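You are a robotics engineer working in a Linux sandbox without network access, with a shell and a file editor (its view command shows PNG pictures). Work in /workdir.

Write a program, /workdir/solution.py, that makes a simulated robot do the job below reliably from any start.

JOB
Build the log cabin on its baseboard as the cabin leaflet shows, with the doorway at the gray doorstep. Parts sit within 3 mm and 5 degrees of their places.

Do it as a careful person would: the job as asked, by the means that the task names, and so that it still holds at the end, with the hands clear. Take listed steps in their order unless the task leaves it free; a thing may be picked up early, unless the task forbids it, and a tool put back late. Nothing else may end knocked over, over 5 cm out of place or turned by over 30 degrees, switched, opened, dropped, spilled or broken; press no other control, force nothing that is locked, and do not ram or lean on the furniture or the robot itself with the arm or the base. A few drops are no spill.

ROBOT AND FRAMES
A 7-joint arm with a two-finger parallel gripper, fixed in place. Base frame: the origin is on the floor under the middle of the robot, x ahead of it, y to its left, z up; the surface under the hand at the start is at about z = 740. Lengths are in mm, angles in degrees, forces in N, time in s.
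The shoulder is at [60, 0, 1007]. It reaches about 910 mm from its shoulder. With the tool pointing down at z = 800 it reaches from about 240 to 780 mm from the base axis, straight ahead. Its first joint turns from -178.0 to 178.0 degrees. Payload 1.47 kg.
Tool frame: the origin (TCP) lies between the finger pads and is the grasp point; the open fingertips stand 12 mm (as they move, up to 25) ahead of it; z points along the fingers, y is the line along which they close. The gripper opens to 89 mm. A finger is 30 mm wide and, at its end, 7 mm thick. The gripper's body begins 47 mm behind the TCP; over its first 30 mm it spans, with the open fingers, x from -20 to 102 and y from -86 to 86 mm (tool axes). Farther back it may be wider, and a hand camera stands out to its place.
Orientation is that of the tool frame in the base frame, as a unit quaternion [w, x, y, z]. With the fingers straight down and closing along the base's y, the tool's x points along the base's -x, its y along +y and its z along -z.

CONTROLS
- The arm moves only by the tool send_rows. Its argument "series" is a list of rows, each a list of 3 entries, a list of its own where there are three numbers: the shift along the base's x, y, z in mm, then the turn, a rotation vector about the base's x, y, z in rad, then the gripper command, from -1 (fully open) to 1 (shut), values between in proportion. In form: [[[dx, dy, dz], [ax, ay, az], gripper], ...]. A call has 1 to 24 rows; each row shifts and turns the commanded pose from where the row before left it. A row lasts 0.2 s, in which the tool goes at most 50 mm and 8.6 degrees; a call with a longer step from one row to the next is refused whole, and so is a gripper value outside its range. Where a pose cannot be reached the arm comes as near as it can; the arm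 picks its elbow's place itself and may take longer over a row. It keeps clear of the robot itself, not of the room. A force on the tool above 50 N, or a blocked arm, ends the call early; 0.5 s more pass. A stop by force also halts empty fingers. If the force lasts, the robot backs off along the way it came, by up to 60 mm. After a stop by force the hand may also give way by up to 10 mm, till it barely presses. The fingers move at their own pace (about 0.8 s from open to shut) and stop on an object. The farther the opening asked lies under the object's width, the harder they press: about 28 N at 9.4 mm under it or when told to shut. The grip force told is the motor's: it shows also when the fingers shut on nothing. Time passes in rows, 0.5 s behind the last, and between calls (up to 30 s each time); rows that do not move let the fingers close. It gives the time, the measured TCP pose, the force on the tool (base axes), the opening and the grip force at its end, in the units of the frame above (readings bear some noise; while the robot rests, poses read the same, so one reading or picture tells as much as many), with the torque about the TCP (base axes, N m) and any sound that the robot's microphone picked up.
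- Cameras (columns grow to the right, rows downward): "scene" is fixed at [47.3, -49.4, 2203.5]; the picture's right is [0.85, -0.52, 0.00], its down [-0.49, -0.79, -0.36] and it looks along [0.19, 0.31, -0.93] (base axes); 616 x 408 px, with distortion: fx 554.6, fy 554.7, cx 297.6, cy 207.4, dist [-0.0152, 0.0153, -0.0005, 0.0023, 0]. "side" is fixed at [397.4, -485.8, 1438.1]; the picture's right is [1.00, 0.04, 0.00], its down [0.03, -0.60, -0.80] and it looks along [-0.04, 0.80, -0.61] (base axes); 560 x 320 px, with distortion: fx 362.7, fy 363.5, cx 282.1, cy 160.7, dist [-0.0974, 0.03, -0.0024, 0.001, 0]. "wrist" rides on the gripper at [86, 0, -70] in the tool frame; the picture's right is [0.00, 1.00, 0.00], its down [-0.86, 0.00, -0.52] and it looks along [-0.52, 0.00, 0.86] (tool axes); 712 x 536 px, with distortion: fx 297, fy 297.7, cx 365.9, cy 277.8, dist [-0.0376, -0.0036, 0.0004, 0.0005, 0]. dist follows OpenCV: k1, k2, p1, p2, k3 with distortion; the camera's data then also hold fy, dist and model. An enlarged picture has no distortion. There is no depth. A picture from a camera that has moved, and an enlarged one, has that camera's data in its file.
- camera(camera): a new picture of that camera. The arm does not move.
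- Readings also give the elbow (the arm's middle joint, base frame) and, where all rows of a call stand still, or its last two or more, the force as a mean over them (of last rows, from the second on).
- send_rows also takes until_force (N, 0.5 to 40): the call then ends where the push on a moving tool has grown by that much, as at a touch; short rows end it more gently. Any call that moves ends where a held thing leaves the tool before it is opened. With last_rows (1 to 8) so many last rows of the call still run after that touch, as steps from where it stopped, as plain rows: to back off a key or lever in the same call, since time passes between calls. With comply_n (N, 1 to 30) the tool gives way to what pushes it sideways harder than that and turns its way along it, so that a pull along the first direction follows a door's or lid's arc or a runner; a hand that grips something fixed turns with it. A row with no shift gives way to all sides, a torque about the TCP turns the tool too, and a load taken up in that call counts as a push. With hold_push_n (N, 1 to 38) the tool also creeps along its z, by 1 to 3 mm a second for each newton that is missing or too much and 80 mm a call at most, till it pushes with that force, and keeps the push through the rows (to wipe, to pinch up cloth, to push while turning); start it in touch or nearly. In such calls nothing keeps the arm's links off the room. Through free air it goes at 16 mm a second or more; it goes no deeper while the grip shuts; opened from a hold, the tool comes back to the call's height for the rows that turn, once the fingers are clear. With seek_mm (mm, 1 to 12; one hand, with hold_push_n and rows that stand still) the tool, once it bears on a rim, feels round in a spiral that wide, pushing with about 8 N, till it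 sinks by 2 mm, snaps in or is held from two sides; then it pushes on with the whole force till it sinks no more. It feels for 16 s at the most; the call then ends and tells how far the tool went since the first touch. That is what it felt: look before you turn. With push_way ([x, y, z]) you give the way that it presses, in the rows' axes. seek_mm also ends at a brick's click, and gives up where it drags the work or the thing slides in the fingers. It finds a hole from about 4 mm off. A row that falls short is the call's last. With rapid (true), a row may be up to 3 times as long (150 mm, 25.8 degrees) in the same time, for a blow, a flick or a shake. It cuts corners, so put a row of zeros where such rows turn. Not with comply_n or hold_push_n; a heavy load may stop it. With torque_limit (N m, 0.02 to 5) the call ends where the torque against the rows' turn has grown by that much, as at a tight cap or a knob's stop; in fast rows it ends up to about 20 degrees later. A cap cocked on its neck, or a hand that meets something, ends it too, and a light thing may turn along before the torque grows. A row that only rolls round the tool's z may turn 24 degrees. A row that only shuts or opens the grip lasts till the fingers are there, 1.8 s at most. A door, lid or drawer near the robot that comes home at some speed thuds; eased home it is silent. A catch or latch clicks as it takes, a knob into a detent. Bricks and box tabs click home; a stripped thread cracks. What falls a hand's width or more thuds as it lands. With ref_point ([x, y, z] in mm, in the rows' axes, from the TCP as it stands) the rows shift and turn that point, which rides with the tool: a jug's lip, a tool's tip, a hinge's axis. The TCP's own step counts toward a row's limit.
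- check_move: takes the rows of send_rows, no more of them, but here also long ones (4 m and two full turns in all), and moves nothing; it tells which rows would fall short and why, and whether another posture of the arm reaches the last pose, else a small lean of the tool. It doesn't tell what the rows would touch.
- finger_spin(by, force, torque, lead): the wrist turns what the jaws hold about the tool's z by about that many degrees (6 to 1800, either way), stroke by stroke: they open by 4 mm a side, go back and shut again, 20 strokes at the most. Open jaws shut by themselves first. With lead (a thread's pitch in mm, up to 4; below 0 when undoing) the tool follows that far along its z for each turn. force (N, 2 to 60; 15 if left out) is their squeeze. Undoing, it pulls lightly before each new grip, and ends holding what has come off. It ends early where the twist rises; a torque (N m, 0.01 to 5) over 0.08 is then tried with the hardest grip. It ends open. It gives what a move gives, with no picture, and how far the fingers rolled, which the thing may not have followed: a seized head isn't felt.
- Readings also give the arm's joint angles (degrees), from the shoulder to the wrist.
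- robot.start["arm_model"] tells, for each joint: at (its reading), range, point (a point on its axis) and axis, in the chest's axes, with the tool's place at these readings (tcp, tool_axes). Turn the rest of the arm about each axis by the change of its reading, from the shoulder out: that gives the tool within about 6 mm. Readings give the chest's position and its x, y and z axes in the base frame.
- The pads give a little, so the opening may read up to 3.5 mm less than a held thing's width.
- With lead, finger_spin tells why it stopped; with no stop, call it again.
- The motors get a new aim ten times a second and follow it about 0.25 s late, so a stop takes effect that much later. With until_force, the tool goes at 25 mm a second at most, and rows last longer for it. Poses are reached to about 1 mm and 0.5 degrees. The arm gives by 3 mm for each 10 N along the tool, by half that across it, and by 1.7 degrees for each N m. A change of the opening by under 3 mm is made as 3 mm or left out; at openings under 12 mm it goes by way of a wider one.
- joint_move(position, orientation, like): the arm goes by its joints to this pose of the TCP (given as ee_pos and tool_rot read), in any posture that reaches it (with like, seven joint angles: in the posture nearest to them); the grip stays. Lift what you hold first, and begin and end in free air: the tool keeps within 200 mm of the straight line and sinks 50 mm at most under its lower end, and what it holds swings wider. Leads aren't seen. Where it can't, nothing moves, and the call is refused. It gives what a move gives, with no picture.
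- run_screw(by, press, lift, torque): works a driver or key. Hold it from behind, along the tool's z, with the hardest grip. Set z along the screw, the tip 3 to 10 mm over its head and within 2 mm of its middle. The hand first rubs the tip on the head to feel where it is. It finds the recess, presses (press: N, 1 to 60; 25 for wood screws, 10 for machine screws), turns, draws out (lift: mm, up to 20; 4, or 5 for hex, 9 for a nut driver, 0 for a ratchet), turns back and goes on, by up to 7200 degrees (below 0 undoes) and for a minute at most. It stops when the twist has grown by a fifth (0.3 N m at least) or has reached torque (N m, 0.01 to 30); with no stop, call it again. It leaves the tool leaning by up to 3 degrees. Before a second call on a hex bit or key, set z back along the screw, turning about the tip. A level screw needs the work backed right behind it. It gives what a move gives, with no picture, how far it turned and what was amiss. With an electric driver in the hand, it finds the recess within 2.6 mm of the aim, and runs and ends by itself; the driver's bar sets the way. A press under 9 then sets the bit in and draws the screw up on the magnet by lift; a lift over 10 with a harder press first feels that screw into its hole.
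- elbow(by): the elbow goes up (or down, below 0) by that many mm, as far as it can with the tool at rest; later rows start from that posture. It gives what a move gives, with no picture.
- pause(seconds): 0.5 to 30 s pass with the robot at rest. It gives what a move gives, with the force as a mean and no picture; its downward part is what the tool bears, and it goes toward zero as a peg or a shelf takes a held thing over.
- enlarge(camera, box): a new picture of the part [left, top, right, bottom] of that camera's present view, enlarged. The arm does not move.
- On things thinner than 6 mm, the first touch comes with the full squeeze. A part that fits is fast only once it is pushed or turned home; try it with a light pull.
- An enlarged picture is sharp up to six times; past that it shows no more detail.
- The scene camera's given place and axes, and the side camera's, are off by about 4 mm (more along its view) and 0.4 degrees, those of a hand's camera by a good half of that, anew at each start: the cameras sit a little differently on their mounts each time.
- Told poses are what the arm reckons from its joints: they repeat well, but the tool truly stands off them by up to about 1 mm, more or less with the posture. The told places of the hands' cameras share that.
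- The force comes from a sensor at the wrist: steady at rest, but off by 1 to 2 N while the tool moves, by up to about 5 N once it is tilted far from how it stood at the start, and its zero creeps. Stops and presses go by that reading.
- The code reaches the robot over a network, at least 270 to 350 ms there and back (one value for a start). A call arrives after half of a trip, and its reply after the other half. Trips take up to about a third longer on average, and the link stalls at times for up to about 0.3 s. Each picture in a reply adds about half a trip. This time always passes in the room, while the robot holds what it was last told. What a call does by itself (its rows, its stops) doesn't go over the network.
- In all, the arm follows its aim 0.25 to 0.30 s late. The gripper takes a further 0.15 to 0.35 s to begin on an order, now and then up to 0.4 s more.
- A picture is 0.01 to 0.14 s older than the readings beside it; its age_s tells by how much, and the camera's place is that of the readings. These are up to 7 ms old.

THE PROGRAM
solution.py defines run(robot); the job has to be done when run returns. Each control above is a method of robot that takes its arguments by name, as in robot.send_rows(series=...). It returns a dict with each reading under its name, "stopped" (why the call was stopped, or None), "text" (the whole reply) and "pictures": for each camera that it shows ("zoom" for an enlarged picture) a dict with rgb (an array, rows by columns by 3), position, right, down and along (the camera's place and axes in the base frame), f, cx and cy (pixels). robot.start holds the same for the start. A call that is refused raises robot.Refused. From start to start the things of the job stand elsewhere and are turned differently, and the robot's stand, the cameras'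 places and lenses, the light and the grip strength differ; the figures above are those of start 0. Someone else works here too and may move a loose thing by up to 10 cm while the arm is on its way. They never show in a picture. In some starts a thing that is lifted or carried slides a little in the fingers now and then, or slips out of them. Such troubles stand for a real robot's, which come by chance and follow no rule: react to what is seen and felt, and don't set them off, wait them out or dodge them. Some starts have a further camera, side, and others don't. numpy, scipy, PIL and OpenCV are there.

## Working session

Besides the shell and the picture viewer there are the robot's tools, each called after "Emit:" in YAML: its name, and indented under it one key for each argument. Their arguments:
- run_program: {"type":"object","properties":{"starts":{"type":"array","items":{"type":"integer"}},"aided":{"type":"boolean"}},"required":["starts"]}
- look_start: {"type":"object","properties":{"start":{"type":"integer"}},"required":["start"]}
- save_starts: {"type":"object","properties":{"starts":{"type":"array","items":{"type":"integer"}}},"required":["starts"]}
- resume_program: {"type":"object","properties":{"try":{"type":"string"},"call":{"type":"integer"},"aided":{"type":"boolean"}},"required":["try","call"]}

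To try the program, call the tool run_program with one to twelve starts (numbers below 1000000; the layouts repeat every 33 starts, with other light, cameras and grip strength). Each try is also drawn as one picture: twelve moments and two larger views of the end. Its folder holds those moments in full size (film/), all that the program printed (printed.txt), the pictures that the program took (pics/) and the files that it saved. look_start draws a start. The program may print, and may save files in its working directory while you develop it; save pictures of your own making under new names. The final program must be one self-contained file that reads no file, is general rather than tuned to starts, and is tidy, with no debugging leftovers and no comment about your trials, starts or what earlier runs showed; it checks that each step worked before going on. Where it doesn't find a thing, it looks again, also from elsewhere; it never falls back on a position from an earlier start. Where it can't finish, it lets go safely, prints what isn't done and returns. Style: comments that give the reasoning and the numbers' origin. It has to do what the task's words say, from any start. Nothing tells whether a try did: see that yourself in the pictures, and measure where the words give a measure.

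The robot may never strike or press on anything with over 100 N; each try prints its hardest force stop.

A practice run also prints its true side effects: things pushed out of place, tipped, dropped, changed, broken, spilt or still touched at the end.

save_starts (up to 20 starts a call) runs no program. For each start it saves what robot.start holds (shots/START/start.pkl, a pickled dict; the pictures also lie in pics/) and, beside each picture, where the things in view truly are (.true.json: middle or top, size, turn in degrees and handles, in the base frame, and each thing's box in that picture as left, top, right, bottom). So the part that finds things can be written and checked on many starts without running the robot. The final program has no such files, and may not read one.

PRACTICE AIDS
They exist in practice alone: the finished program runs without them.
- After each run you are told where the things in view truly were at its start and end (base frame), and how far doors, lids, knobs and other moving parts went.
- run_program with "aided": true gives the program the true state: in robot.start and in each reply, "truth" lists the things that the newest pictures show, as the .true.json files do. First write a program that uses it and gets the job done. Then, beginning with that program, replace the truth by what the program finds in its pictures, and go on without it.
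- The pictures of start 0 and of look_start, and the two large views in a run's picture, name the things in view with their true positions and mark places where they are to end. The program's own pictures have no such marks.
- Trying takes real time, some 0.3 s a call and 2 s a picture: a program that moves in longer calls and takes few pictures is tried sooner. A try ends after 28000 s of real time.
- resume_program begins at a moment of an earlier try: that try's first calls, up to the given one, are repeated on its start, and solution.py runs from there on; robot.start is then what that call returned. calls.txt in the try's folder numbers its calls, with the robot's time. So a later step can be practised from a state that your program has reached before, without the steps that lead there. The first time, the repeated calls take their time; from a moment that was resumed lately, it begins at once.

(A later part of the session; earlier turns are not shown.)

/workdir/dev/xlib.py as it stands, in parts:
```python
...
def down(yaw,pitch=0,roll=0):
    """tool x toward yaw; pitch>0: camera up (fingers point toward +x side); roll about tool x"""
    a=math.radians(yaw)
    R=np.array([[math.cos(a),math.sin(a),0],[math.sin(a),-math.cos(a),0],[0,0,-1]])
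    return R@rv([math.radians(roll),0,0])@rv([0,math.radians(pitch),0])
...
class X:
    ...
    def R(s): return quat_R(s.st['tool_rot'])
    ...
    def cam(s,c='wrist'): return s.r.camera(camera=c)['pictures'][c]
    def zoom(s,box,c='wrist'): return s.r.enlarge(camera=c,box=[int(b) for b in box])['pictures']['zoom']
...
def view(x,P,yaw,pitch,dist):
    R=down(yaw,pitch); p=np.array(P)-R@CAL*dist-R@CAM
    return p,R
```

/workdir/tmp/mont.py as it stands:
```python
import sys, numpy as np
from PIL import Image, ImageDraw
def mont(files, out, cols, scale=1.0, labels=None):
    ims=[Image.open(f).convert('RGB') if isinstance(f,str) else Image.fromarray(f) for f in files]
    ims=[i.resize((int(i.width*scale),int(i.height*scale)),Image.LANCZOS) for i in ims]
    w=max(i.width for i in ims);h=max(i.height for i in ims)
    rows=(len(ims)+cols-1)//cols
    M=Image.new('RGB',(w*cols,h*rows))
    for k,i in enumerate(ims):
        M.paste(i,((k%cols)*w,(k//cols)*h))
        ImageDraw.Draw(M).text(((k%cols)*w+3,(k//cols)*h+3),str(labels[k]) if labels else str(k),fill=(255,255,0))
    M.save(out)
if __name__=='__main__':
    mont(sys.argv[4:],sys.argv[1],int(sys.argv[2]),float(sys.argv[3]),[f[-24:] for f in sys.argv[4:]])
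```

View /workdir/tmp/a.png

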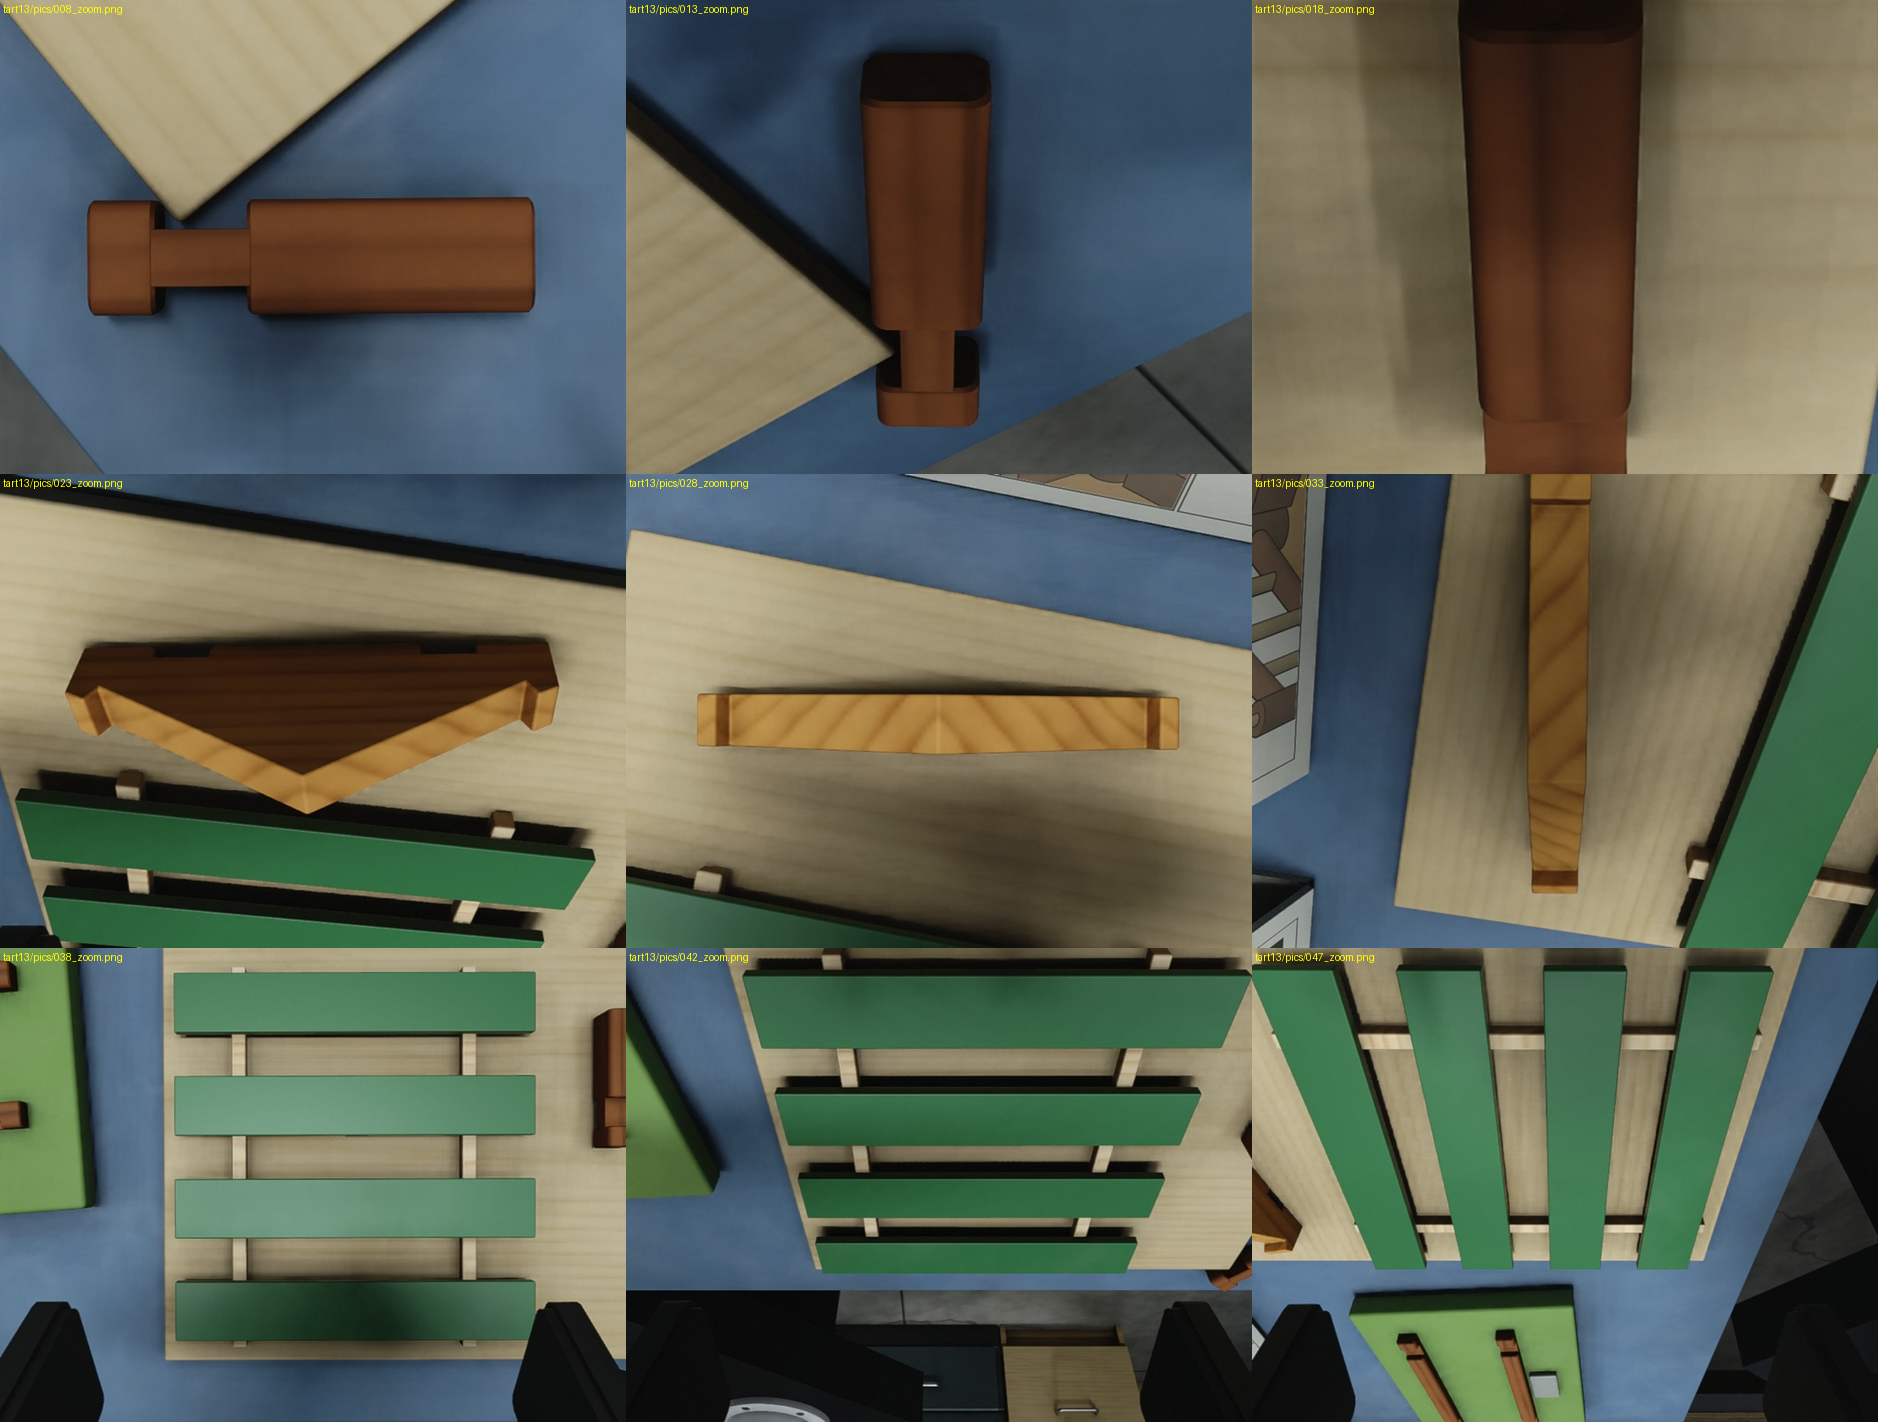

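View /workdir/tmp/b.png

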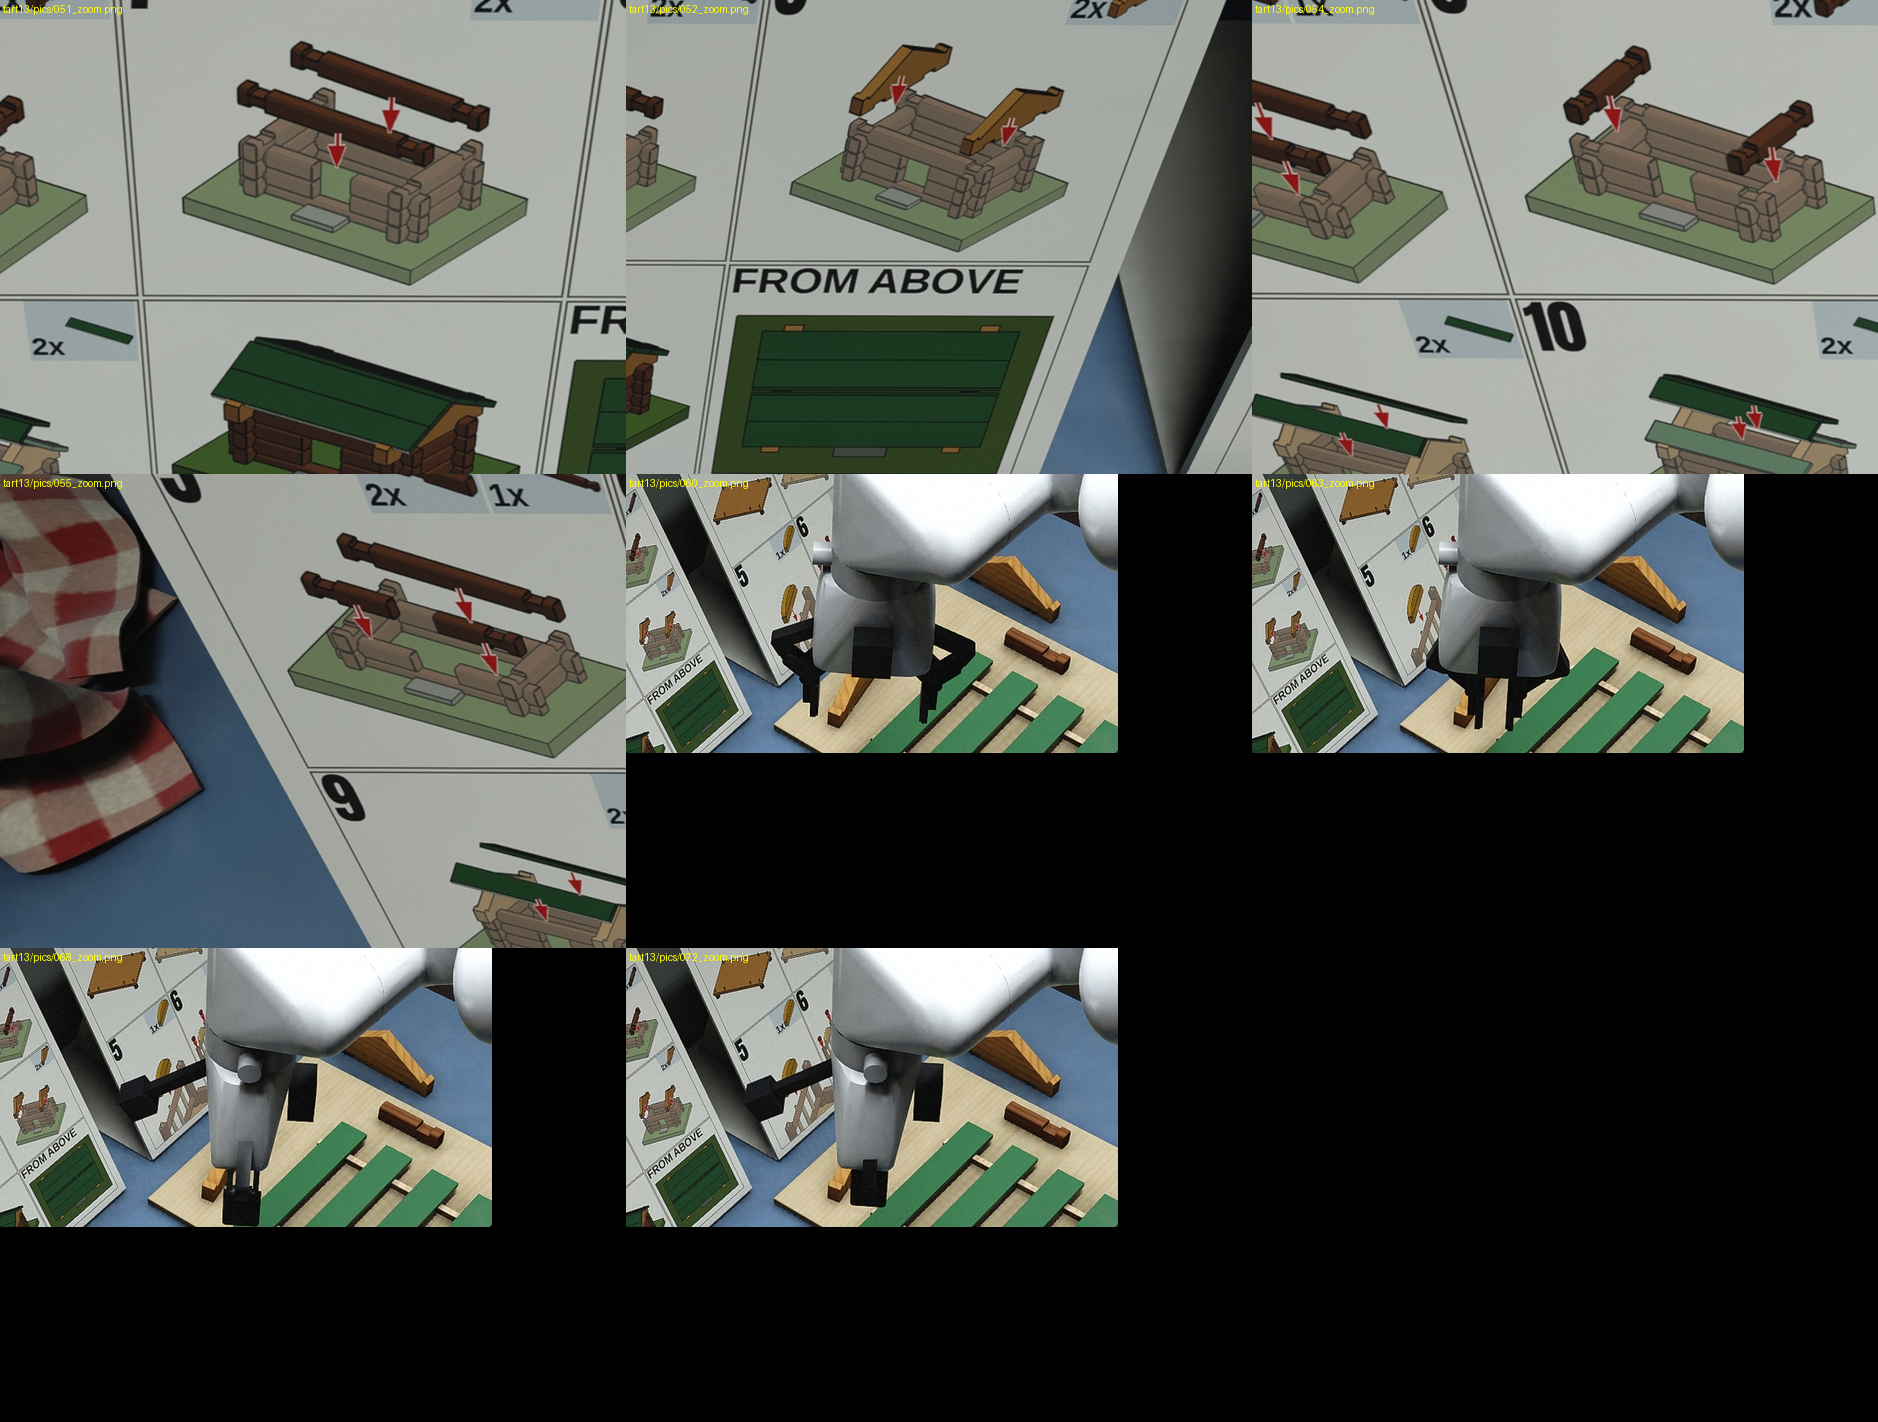

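```bash
cd /workdir
cat > tmp/bp.py <<'E'
import json,numpy as np,cv2
from PIL import Image
np.set_printoptions(precision=2,suppress=True,linewidth=200)
def load(f):
    p=json.load(open(f.replace('.png','.json')))
    for k in ('position','right','down','along'): p[k]=np.array(p[k])
    p['rgb']=np.array(Image.open(f).convert('RGB')); return p
def ray(p,u): 
    return p['along']+p['right']*(u[0]-p['cx'])/p['f']+p['down']*(u[1]-p['cy'])/p['f']
def onz(p,u,z):
    d=ray(p,u); return p['position']+d*(z-p['position'][2])/d[2]
def ortho(p,o,ex,ey,w,h,s):
    X,Y=np.meshgrid(np.arange(-w/2,w/2,s),np.arange(h/2,-h/2,-s))
    P=np.array(o)+X[...,None]*np.array(ex)+Y[...,None]*np.array(ey)-p['position']
    z=P@p['along']; u=p['cx']+p['f']*(P@p['right'])/z; v=p['cy']+p['f']*(P@p['down'])/z
    im=cv2.remap(p['rgb'],u.astype('f4'),v.astype('f4'),cv2.INTER_CUBIC)
    im=(255*(im/255.)**0.6).astype('u1')
    for g in range(-int(w/2)//10*10,int(w/2)+1,10):
        x=int(round((g+w/2)/s)); cv2.line(im,(x,0),(x,12),(255,0,255),1); cv2.putText(im,str(g),(x-8,24),0,.35,(255,0,255))
    for g in range(-int(h/2)//10*10,int(h/2)+1,10):
        y=int(round((h/2-g)/s)); cv2.line(im,(0,y),(12,y),(255,0,255),1); cv2.putText(im,str(g),(14,y+4),0,.35,(255,0,255))
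    return im
E
python3 - <<'E'
import sys; sys.path.insert(0,'tmp')
from bp import *
d='runs/005_start13/pics/'
p=load(d+'038_zoom.png'); s=1/0.88
for u in ((174,973-948),(535,973-948),(174,1031-948),(535,1031-948),(175,1076-948),(175,1135-948),(175,1179-948),(175,1238-948),(176,1282-948),(176,1341-948)):
    P=onz(p,np.array(u)*s,763); print(P, (P[0]-P[1])/2**.5,(P[0]+P[1])/2**.5)
p=load(d+'028_zoom.png')
A=[onz(p,(np.array(u)-[626,474])*s,776) for u in ((698,694),(698,746),(1179,698),(1179,749))]; print(A)
c=np.mean(A,0); ex=(A[2]+A[3]-A[0]-A[1]); ex/=np.linalg.norm(ex); print(c,ex)
n=np.array([-ex[1],ex[0],0]); 
p=load(d+'023_zoom.png'); n*=np.sign(n@(p['position']-c))
im=ortho(p,c+n*7.4+[0,0,-1],ex,[0,0,1],150,70,0.1)
p=load(d+'008_zoom.png'); a=np.radians(6)
im2=ortho(p,[568,-67,753],[np.cos(a),np.sin(a),0],[-np.sin(a),np.cos(a),0],100,32,1/15.)
p=load(d+'013_zoom.png'); ex=np.array([np.cos(a),np.sin(a),0])
im3=ortho(p,np.array([568,-67,747])+ex*37.5,[-np.sin(a),np.cos(a),0],[0,0,1],60,24,1/25.)
Image.fromarray(np.vstack([im[:,:1500],im2[:,:1500],im3[:,:1500]])).save('tmp/a.png')
E
```

```text
[499.79 289.29 763.  ] 148.8419490622137 557.9628541882524
[640.86 146.3  763.  ] 349.70953881316274 556.6099748737234
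[476.81 266.68 763.  ] 148.58760610420646 525.7306184635574
[617.98 123.62 763.  ] 349.5646685034564 524.389853722904
[459.37 248.72 763.  ] 148.947260382308 500.69495890744537
[435.95 225.68 763.  ] 148.68833794455608 467.8432118817687
[418.48 208.47 763.  ] 148.49505619869674 443.3198717078442
[395.02 185.38 763.  ] 148.23563175385183 410.40443066566564
[377.9  167.75 763.  ] 148.60023565657838 385.829951454544
[354.4  144.61 763.  ] 148.34061826766535 352.8506655394589
[array([558.08, 309.19, 776.  ]), array([550.15, 297.51, 776.  ]), array([665.66, 234.88, 776.  ]), array([657.87, 223.38, 776.  ])]
[607.94 266.24 776.  ] [ 0.82 -0.57  0.  ]
```

View /workdir/tmp/a.png

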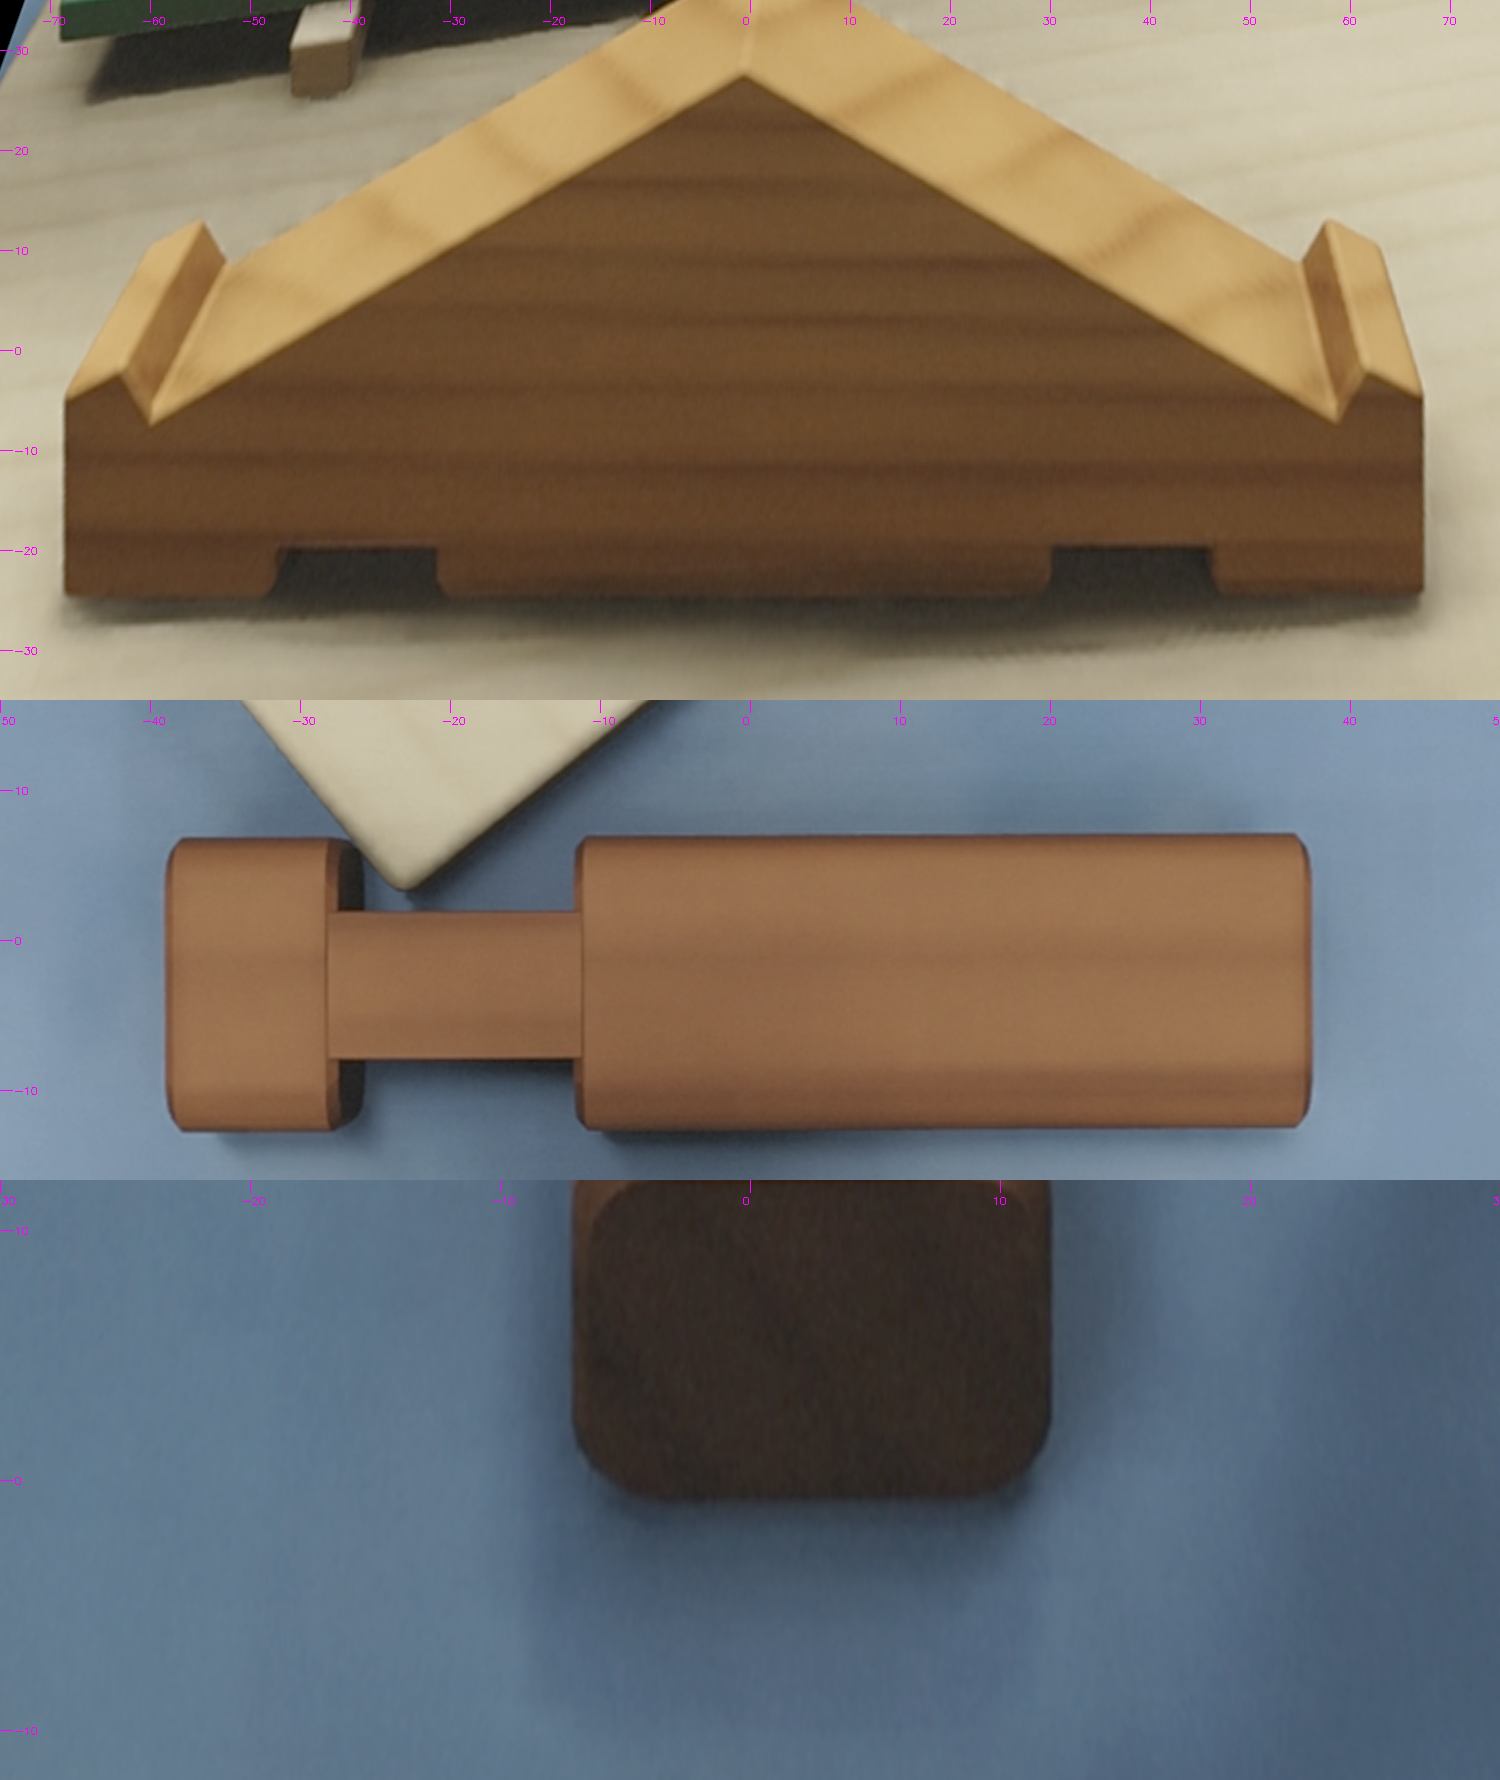

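```bash
cd /workdir
python3 - <<'E'
import sys; sys.path.insert(0,'tmp')
from bp import *
import pickle
from scipy.spatial.transform import Rotation as Rot
from mont import mont
M=[]
def pr(p,P):
    d=np.array(P)-p['position']; z=d@p['along']; x=d@p['right']/z;y=d@p['down']/z; r2=x*x+y*y;k=p['dist']; s=1+k[0]*r2+k[1]*r2*r2
    return int(p['cx']+p['f']*x*s),int(p['cy']+p['f']*y*s)
for i in range(33):
    d=pickle.load(open(f'shots/{i}/start.pkl','rb')); q=d['tool_rot']; R=Rot.from_quat(q[1:]+q[:1]).as_matrix(); w=d['pictures']['wrist']
    M.append(np.r_[R.T@(w['position']-d['ee_pos']),R.T@w['along']*100,R.T@w['right']*100,w['cx'],w['cy'],w['fy'],w['dist'][0]*100])
    T=json.load(open(f'shots/{i}/pics/000_scene.true.json'))['things']; b=[t for t in T if 'baseb' in t['name']]
    if not b: continue
    b=b[0]; s=''
    for c in ('scene','wrist'):
        p=d['pictures'][c]; u,v=pr(p,b['centre'][:2]+[761])
        if 2<u<p['rgb'].shape[1]-2 and 2<v<p['rgb'].shape[0]-2:
            c=p['rgb'][v-2:v+3,u-2:u+3].reshape(-1,3).mean(0); s+=' %s rg %.2f bg %.2f |'%(c.round(),np.log(c[0]/c[1]),np.log(c[2]/c[1]))
    if i<14: print(i,s)
M=np.array(M); print(M.mean(0)); print(M.std(0))
mont([f'shots/{i}/pics/000_wrist.png' for i in (1,3,6,8,12,15,20,22,25,28,29,31)],'tmp/a.png',4,0.65)
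E
```

```text
0  [114. 145.  75.] rg -0.24 bg -0.66 | [108. 148.  79.] rg -0.31 bg -0.62 |
1  [120. 142.  65.] rg -0.17 bg -0.79 | [128. 164.  85.] rg -0.25 bg -0.66 |
2  [115. 148.  83.] rg -0.25 bg -0.58 | [134. 167.  97.] rg -0.22 bg -0.54 |
3  [109. 136.  70.] rg -0.23 bg -0.66 | [145. 176.  92.] rg -0.20 bg -0.65 |
4  [108. 134.  68.] rg -0.21 bg -0.68 | [102. 122.  60.] rg -0.18 bg -0.71 |
5  [ 85. 110.  56.] rg -0.26 bg -0.67 | [116. 151.  82.] rg -0.27 bg -0.61 |
6  [ 91. 120.  59.] rg -0.28 bg -0.70 | [121. 158.  84.] rg -0.27 bg -0.63 |
7  [119. 151.  75.] rg -0.24 bg -0.70 | [110. 139.  66.] rg -0.23 bg -0.74 |
8  [139. 161.  82.] rg -0.14 bg -0.67 | [168. 195. 106.] rg -0.15 bg -0.61 |
9  [100. 128.  66.] rg -0.25 bg -0.66 | [110. 139.  75.] rg -0.23 bg -0.62 |
10  [109. 134.  70.] rg -0.20 bg -0.65 | [134. 159.  82.] rg -0.17 bg -0.66 |
11  [248. 248. 250.] rg -0.00 bg 0.00 | [104. 143.  81.] rg -0.32 bg -0.57 |
12  [134. 145.  67.] rg -0.08 bg -0.77 | [110. 135.  68.] rg -0.20 bg -0.69 |
13  [131. 171.  98.] rg -0.26 bg -0.56 |
[ 85.75  -0.13 -70.73 -51.72  -0.03  85.59  -0.03 100.     0.01 365.9  277.8  297.7   -3.76]
[0.57 0.67 0.16 0.09 0.09 0.06 0.1  0.   0.09 0.   0.   0.   0.  ]
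```

View /workdir/tmp/a.png

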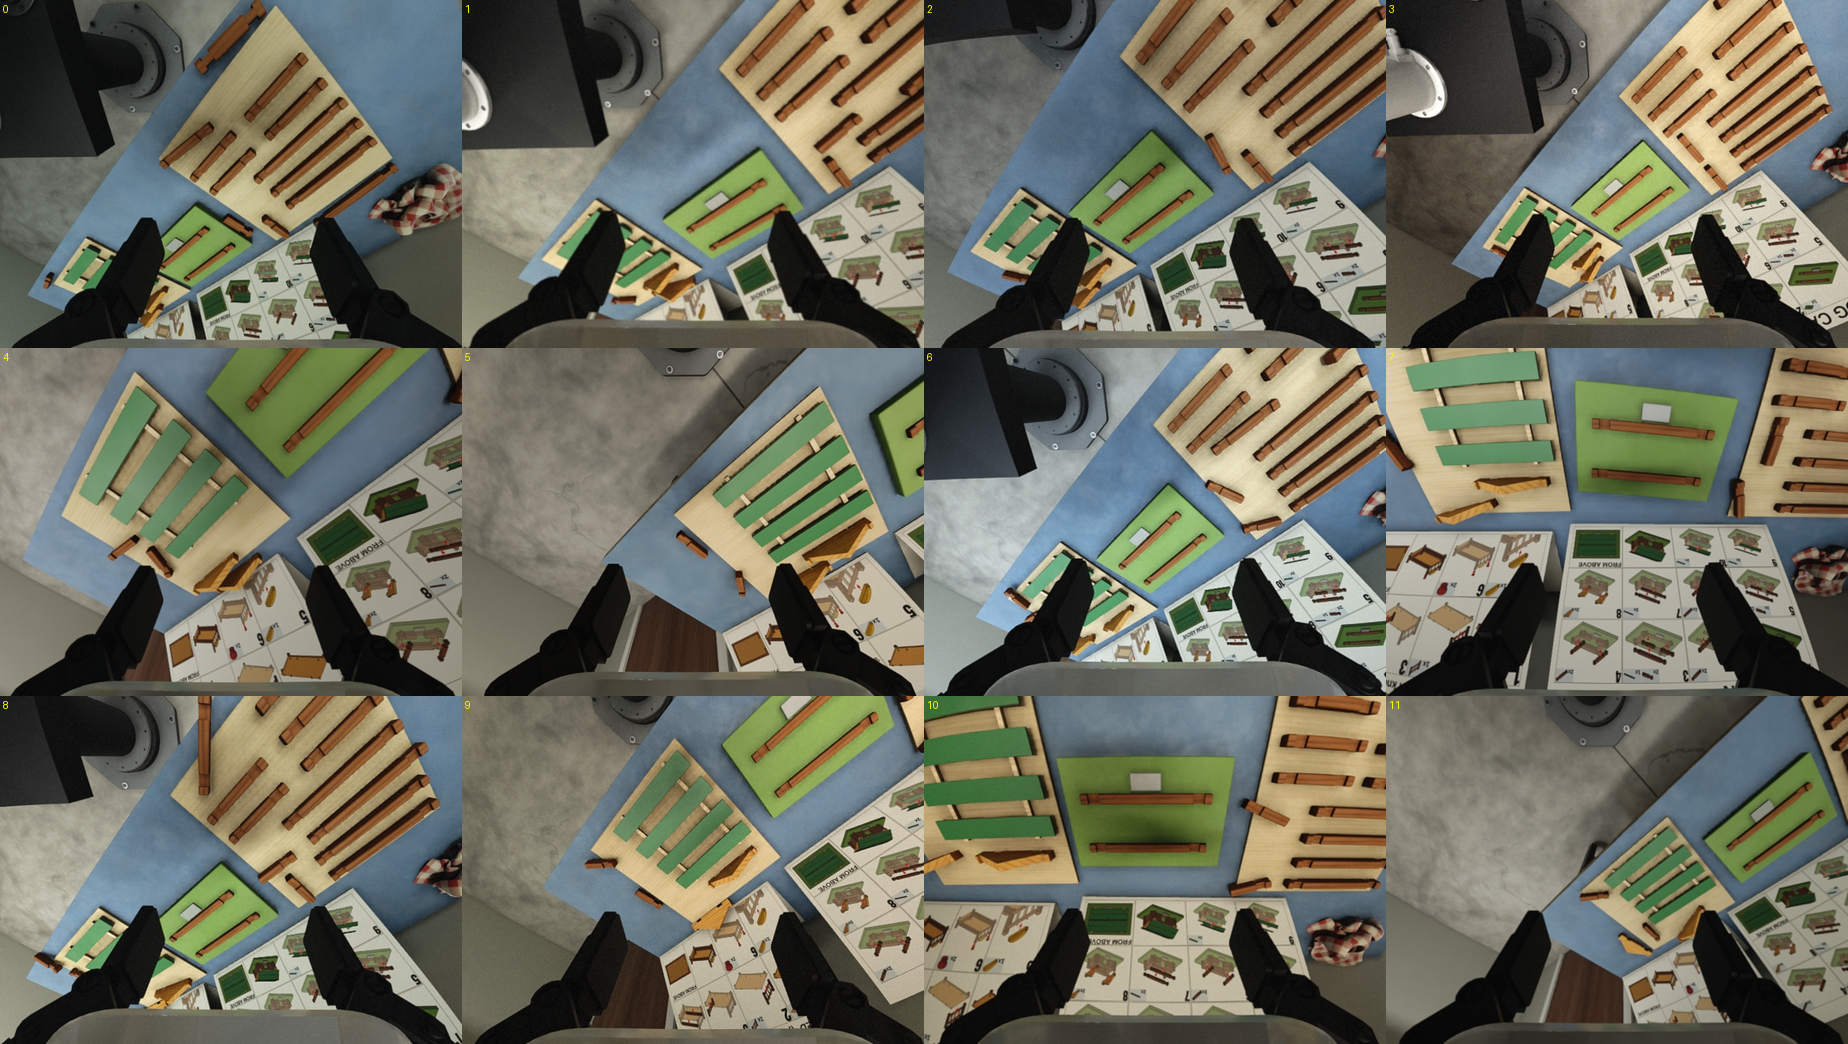

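```bash
cd /workdir; df -h . | tail -1; cat > dev/e3.py <<'E'
def wrap(a): return (a+180)%360-180
def polar_go(x,az,r,z,yawrel,pitch):
    p=x.p; R=x.R
    az0=math.degrees(math.atan2(p[1],p[0]-60)); r0=math.hypot(p[0]-60,p[1])
    yaw0=math.degrees(math.atan2(R[1,1],R[0,1]))+90
    rel0=wrap(yaw0-az0); j7=x.st['joint angles'][6]
    if abs(rel0+j7)>180: rel0-=math.copysign(360,rel0+j7)
    pit0=math.degrees(math.asin(R[2,0]))
    a=np.array([az0,r0,p[2],rel0,pit0]); b=np.array([az,r,z,yawrel,pitch]); d=b-a
    n=int(math.ceil(max(1,math.hypot(math.hypot(math.radians(d[0])*max(r,r0),d[1]),d[2])/42,math.hypot(d[0]+d[3],d[4])/7.5)))
    rows=[]
    for i in range(1,n+1):
        q=a+d*i/n; t=math.radians(q[0])
        p1=np.array([60+q[1]*math.cos(t),q[1]*math.sin(t),q[2]]); R1=down(q[0]+q[3],q[4])
        rows.append([(p1-p).tolist(),Rot.from_matrix(R1@R.T).as_rotvec().tolist(),x.g]); p,R=p1,R1
    x.rows(rows)
def run(robot):
    x=X(robot); log=[]
    bb=[t for t in robot.start['truth'] if 'baseb' in t['name']][0]
    c=np.array(bb['centre']); nrm=45 if bb['yaw']>-75 else 0
    def shot(tag,box=None):
        pic=x.cam() if box is None else x.zoom(box)
        log.append(dict(tag=tag,pic={k:v for k,v in pic.items() if k!='rgb'},st={k:v for k,v in x.st.items() if k!='pictures'})); return pic
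    az0=math.degrees(math.atan2(x.p[1],x.p[0]-60))
    azs=nrm+np.array([-60,-30,0,30,60])+ (8 if nrm else 5)
    if az0>nrm: azs=azs[::-1]
    for az in azs: polar_go(x,az,340,1040,0,0); shot('s')
    for az in azs[::-1]: polar_go(x,az,520,1040,0,15); shot('s')
    for dy,pitch,dist in ((0,25,260),(0,-5,240),(80,20,260),(80,-5,240),(-80,-5,240),(-80,20,260)):
        yaw=bb['yaw']+90+dy
        p,R=view(x,[c[0],c[1],765],yaw,pitch,dist); p=p-R[:,0]*(25 if dy else 10)
        az=math.degrees(math.atan2(p[1],p[0]-60))
        polar_go(x,az,math.hypot(p[0]-60,p[1]),p[2],wrap(yaw-az),pitch); shot('c',[130,10,600,364])
    pickle.dump(log,open('log.pkl','wb'))
E
cat dev/xlib.py dev/e3.py > solution.py
```

```text
/dev/vda        252G  1.6G   80G   2% /
```

Emit:
run_program:
  starts: [1,28]
  aided: true

```text
start 1: the program ran to its end; ended at 50 s after 32 calls; force stops 0; side effects: none; picture: runs/006_start1/film.png
truly, at the start (base frame, mm): cabin baseboard middle [410.0, 372.0, 755.0], turned -43.0 degrees; end wall log middle [-14.0, 467.0, 747.0], turned -50.0 degrees; end wall log middle [137.0, 392.0, 759.0], turned 127.0 degrees; doorway log middle [329.0, 482.0, 747.0], turned -130.0 degrees; doorway log middle [322.0, 563.0, 759.0], turned 48.0 degrees; long wall log middle [133.0, 577.0, 759.0], turned -42.0 degrees; end wall log middle [49.0, 532.0, 759.0], turned -42.0 degrees; end wall log middle [158.0, 435.0, 759.0], turned -42.0 degrees; doorway log middle [566.0, -98.0, 750.0], turned -37.0 degrees; doorway log middle [738.0, 26.0, 747.0], turned 65.0 degrees; long wall log middle [163.0, 611.0, 759.0], turned -42.0 degrees; end wall log middle [79.0, 566.0, 759.0], turned -42.0 degrees; end wall log middle [188.0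, 469.0, 759.0], turned -42.0 degrees; long wall log middle [193.0, 645.0, 759.0], turned -42.0 degrees; long wall log middle [251.0, 718.0, 747.0], turned -40.0 degrees; cabin gable middle [619.0, 227.0, 775.0], turned -44.0 degrees
truly, at the end (base frame, mm): cabin baseboard middle [410.0, 372.0, 755.0], turned -43.0 degrees; end wall log middle [-14.0, 467.0, 747.0], turned -50.0 degrees; end wall log middle [137.0, 392.0, 759.0], turned 127.0 degrees; doorway log middle [329.0, 482.0, 747.0], turned -130.0 degrees; doorway log middle [322.0, 563.0, 759.0], turned 48.0 degrees; long wall log middle [133.0, 577.0, 759.0], turned -42.0 degrees; end wall log middle [49.0, 532.0, 759.0], turned -42.0 degrees; end wall log middle [158.0, 435.0, 759.0], turned -42.0 degrees; doorway log middle [566.0, -98.0, 750.0], turned -37.0 degrees; doorway log middle [738.0, 26.0, 747.0], turned 65.0 degrees; long wall log middle [163.0, 611.0, 759.0], turned -42.0 degrees; end wall log middle [79.0, 566.0, 759.0], turned -42.0 degrees; end wall log middle [188.0, 469.0, 759.0], turned -42.0 degrees; long wall log middle [193.0, 645.0, 759.0], turned -42.0 degrees; long wall log middle [251.0, 718.0, 747.0], turned -40.0 degrees; cabin gable middle [619.0, 227.0, 775.0], turned -44.0 degrees

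start 28: the program ran to its end; ended at 55 s after 33 calls; force stops 0; side effects: none; picture: runs/006_start28/film.png
truly, at the start (base frame, mm): cabin baseboard middle [254.0, 441.0, 755.0], turned -48.0 degrees; end wall log middle [-151.0, 683.0, 756.0], turned 136.0 degrees; end wall log middle [9.0, 507.0, 759.0], turned -45.0 degrees; doorway log middle [165.0, 573.0, 759.0], turned -143.0 degrees; doorway log middle [233.0, 680.0, 759.0], turned -30.0 degrees; long wall log middle [25.0, 682.0, 759.0], turned -45.0 degrees; end wall log middle [-62.0, 642.0, 759.0], turned -45.0 degrees; end wall log middle [41.0, 539.0, 759.0], turned -45.0 degrees; doorway log middle [500.0, 33.0, 757.0], turned -82.0 degrees; doorway log middle [608.0, 128.0, 747.0], turned -130.0 degrees; long wall log middle [57.0, 714.0, 759.0], turned -45.0 degrees; end wall log middle [-30.0, 674.0, 759.0], turned -45.0 degrees; end wall log middle [73.0, 571.0, 759.0], turned -45.0 degrees; long wall log middle [88.0, 746.0, 759.0], turned -45.0 degrees; long wall log middle [120.0, 778.0, 759.0], turned -45.0 degrees; cabin gable middle [509.0, 331.0, 775.0], turned -44.0 degrees
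truly, at the end (base frame, mm): cabin baseboard middle [254.0, 441.0, 755.0], turned -48.0 degrees; end wall log middle [-151.0, 683.0, 756.0], turned 136.0 degrees; end wall log middle [9.0, 507.0, 759.0], turned -45.0 degrees; doorway log middle [165.0, 573.0, 759.0], turned -143.0 degrees; doorway log middle [233.0, 680.0, 759.0], turned -30.0 degrees; long wall log middle [25.0, 682.0, 759.0], turned -45.0 degrees; end wall log middle [-62.0, 642.0, 759.0], turned -45.0 degrees; end wall log middle [41.0, 539.0, 759.0], turned -45.0 degrees; doorway log middle [500.0, 33.0, 757.0], turned -82.0 degrees; doorway log middle [608.0, 128.0, 747.0], turned -130.0 degrees; long wall log middle [57.0, 714.0, 759.0], turned -45.0 degrees; end wall log middle [-30.0, 674.0, 759.0], turned -45.0 degrees; end wall log middle [73.0, 571.0, 759.0], turned -45.0 degrees; long wall log middle [88.0, 746.0, 759.0], turned -45.0 degrees; long wall log middle [120.0, 778.0, 759.0], turned -45.0 degrees; cabin gable middle [509.0, 331.0, 775.0], turned -44.0 degrees
```

```bash
cd /workdir; ls runs/006_start28; python3 tmp/mont.py tmp/a.png 5 0.52 $(ls runs/006_start28/pics/*_wrist.png | tail -10) $(ls runs/006_start28/pics/*_zoom.png | head -5); python3 - <<'E'
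import pickle,numpy as np
from scipy.spatial.transform import Rotation as Rot
np.set_printoptions(precision=2,suppress=True,linewidth=200)
for s in (1,28):
  for e in pickle.load(open(f'runs/006_start{s}/log.pkl','rb'))[::2]:
    d=e['st'];w=e['pic'];q=d['tool_rot']; R=Rot.from_quat(q[1:]+q[:1]).as_matrix()
    print(e['tag'],R.T@(w['position']-d['ee_pos']),R.T@w['along']*100,d['joint angles'],d['stopped'])
E
```

```text
calls.txt
film
film.png
log.pkl
pics
printed.txt
solution.py
s [ 86.47  -0.18 -70.66] [-51.79  -0.03  85.54] [102.0, -27.7, 8.7, 130.8, 4.4, 76.5, -4.2] None
s [ 85.95  -2.06 -70.47] [-51.61   0.25  85.65] [72.8, -28.5, -15.9, 130.7, -7.6, 77.0, 7.4] None
s [ 85.77  -1.67 -70.89] [-51.9    0.3   85.48] [42.7, -37.0, -37.7, 130.0, -21.9, 81.2, 21.5] None
s [ 85.93  -0.68 -71.1 ] [-51.75  -0.18  85.57] [64.4, -4.8, -39.9, 113.7, -4.5, 54.8, 3.6] None
s [ 86.99  -0.46 -70.51] [-51.71  -0.15  85.6 ] [86.5, -3.4, -3.5, 113.3, -0.3, 55.1, 0.0] None
c [ 86.52  -0.86 -70.14] [-51.92   0.01  85.46] [62.8, -7.4, -16.4, 143.0, -4.1, 19.2, 2.5] None
c [ 86.61   0.64 -71.29] [-51.67  -0.11  85.61] [41.5, 10.2, -6.0, 114.6, 25.1, 58.1, -105.1] None
c [ 84.73  -0.68 -70.61] [-51.82   0.08  85.52] [66.8, 15.1, -26.7, 111.1, 13.8, 57.4, 65.8] None
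s [ 85.69   0.46 -70.62] [-51.7    0.17  85.59] [-0.9, -27.3, -5.0, 130.8, -2.1, 76.4, 2.0] None
s [ 85.09   0.26 -70.95] [-51.7    0.03  85.61] [28.0, -29.3, 19.6, 130.6, 9.9, 77.3, -9.6] None
s [ 84.96   0.2  -70.88] [-51.78  -0.28  85.54] [60.2, -37.7, 39.6, 129.4, 23.1, 82.4, -23.1] None
s [ 84.54  -0.05 -70.55] [-51.8    0.19  85.53] [51.9, -4.0, 30.2, 113.3, 2.4, 55.0, -1.7] None
s [ 85.26   0.8  -70.79] [-51.61   0.18  85.65] [21.1, -3.6, 1.7, 113.6, 0.6, 55.0, -0.2] None
c [ 85.44   0.77 -70.73] [-51.85   0.03  85.51] [39.9, -12.7, 30.7, 145.6, -13.7, 23.9, 40.8] None
c [ 85.4   -0.23 -70.96] [-51.89  -0.11  85.49] [28.2, -2.5, 28.3, 131.5, 28.0, 45.2, -84.3] None
c [ 86.11   0.76 -70.95] [-51.61   0.22  85.66] [43.8, 5.5, 17.9, 123.0, 4.3, 51.1, 96.9] None
```

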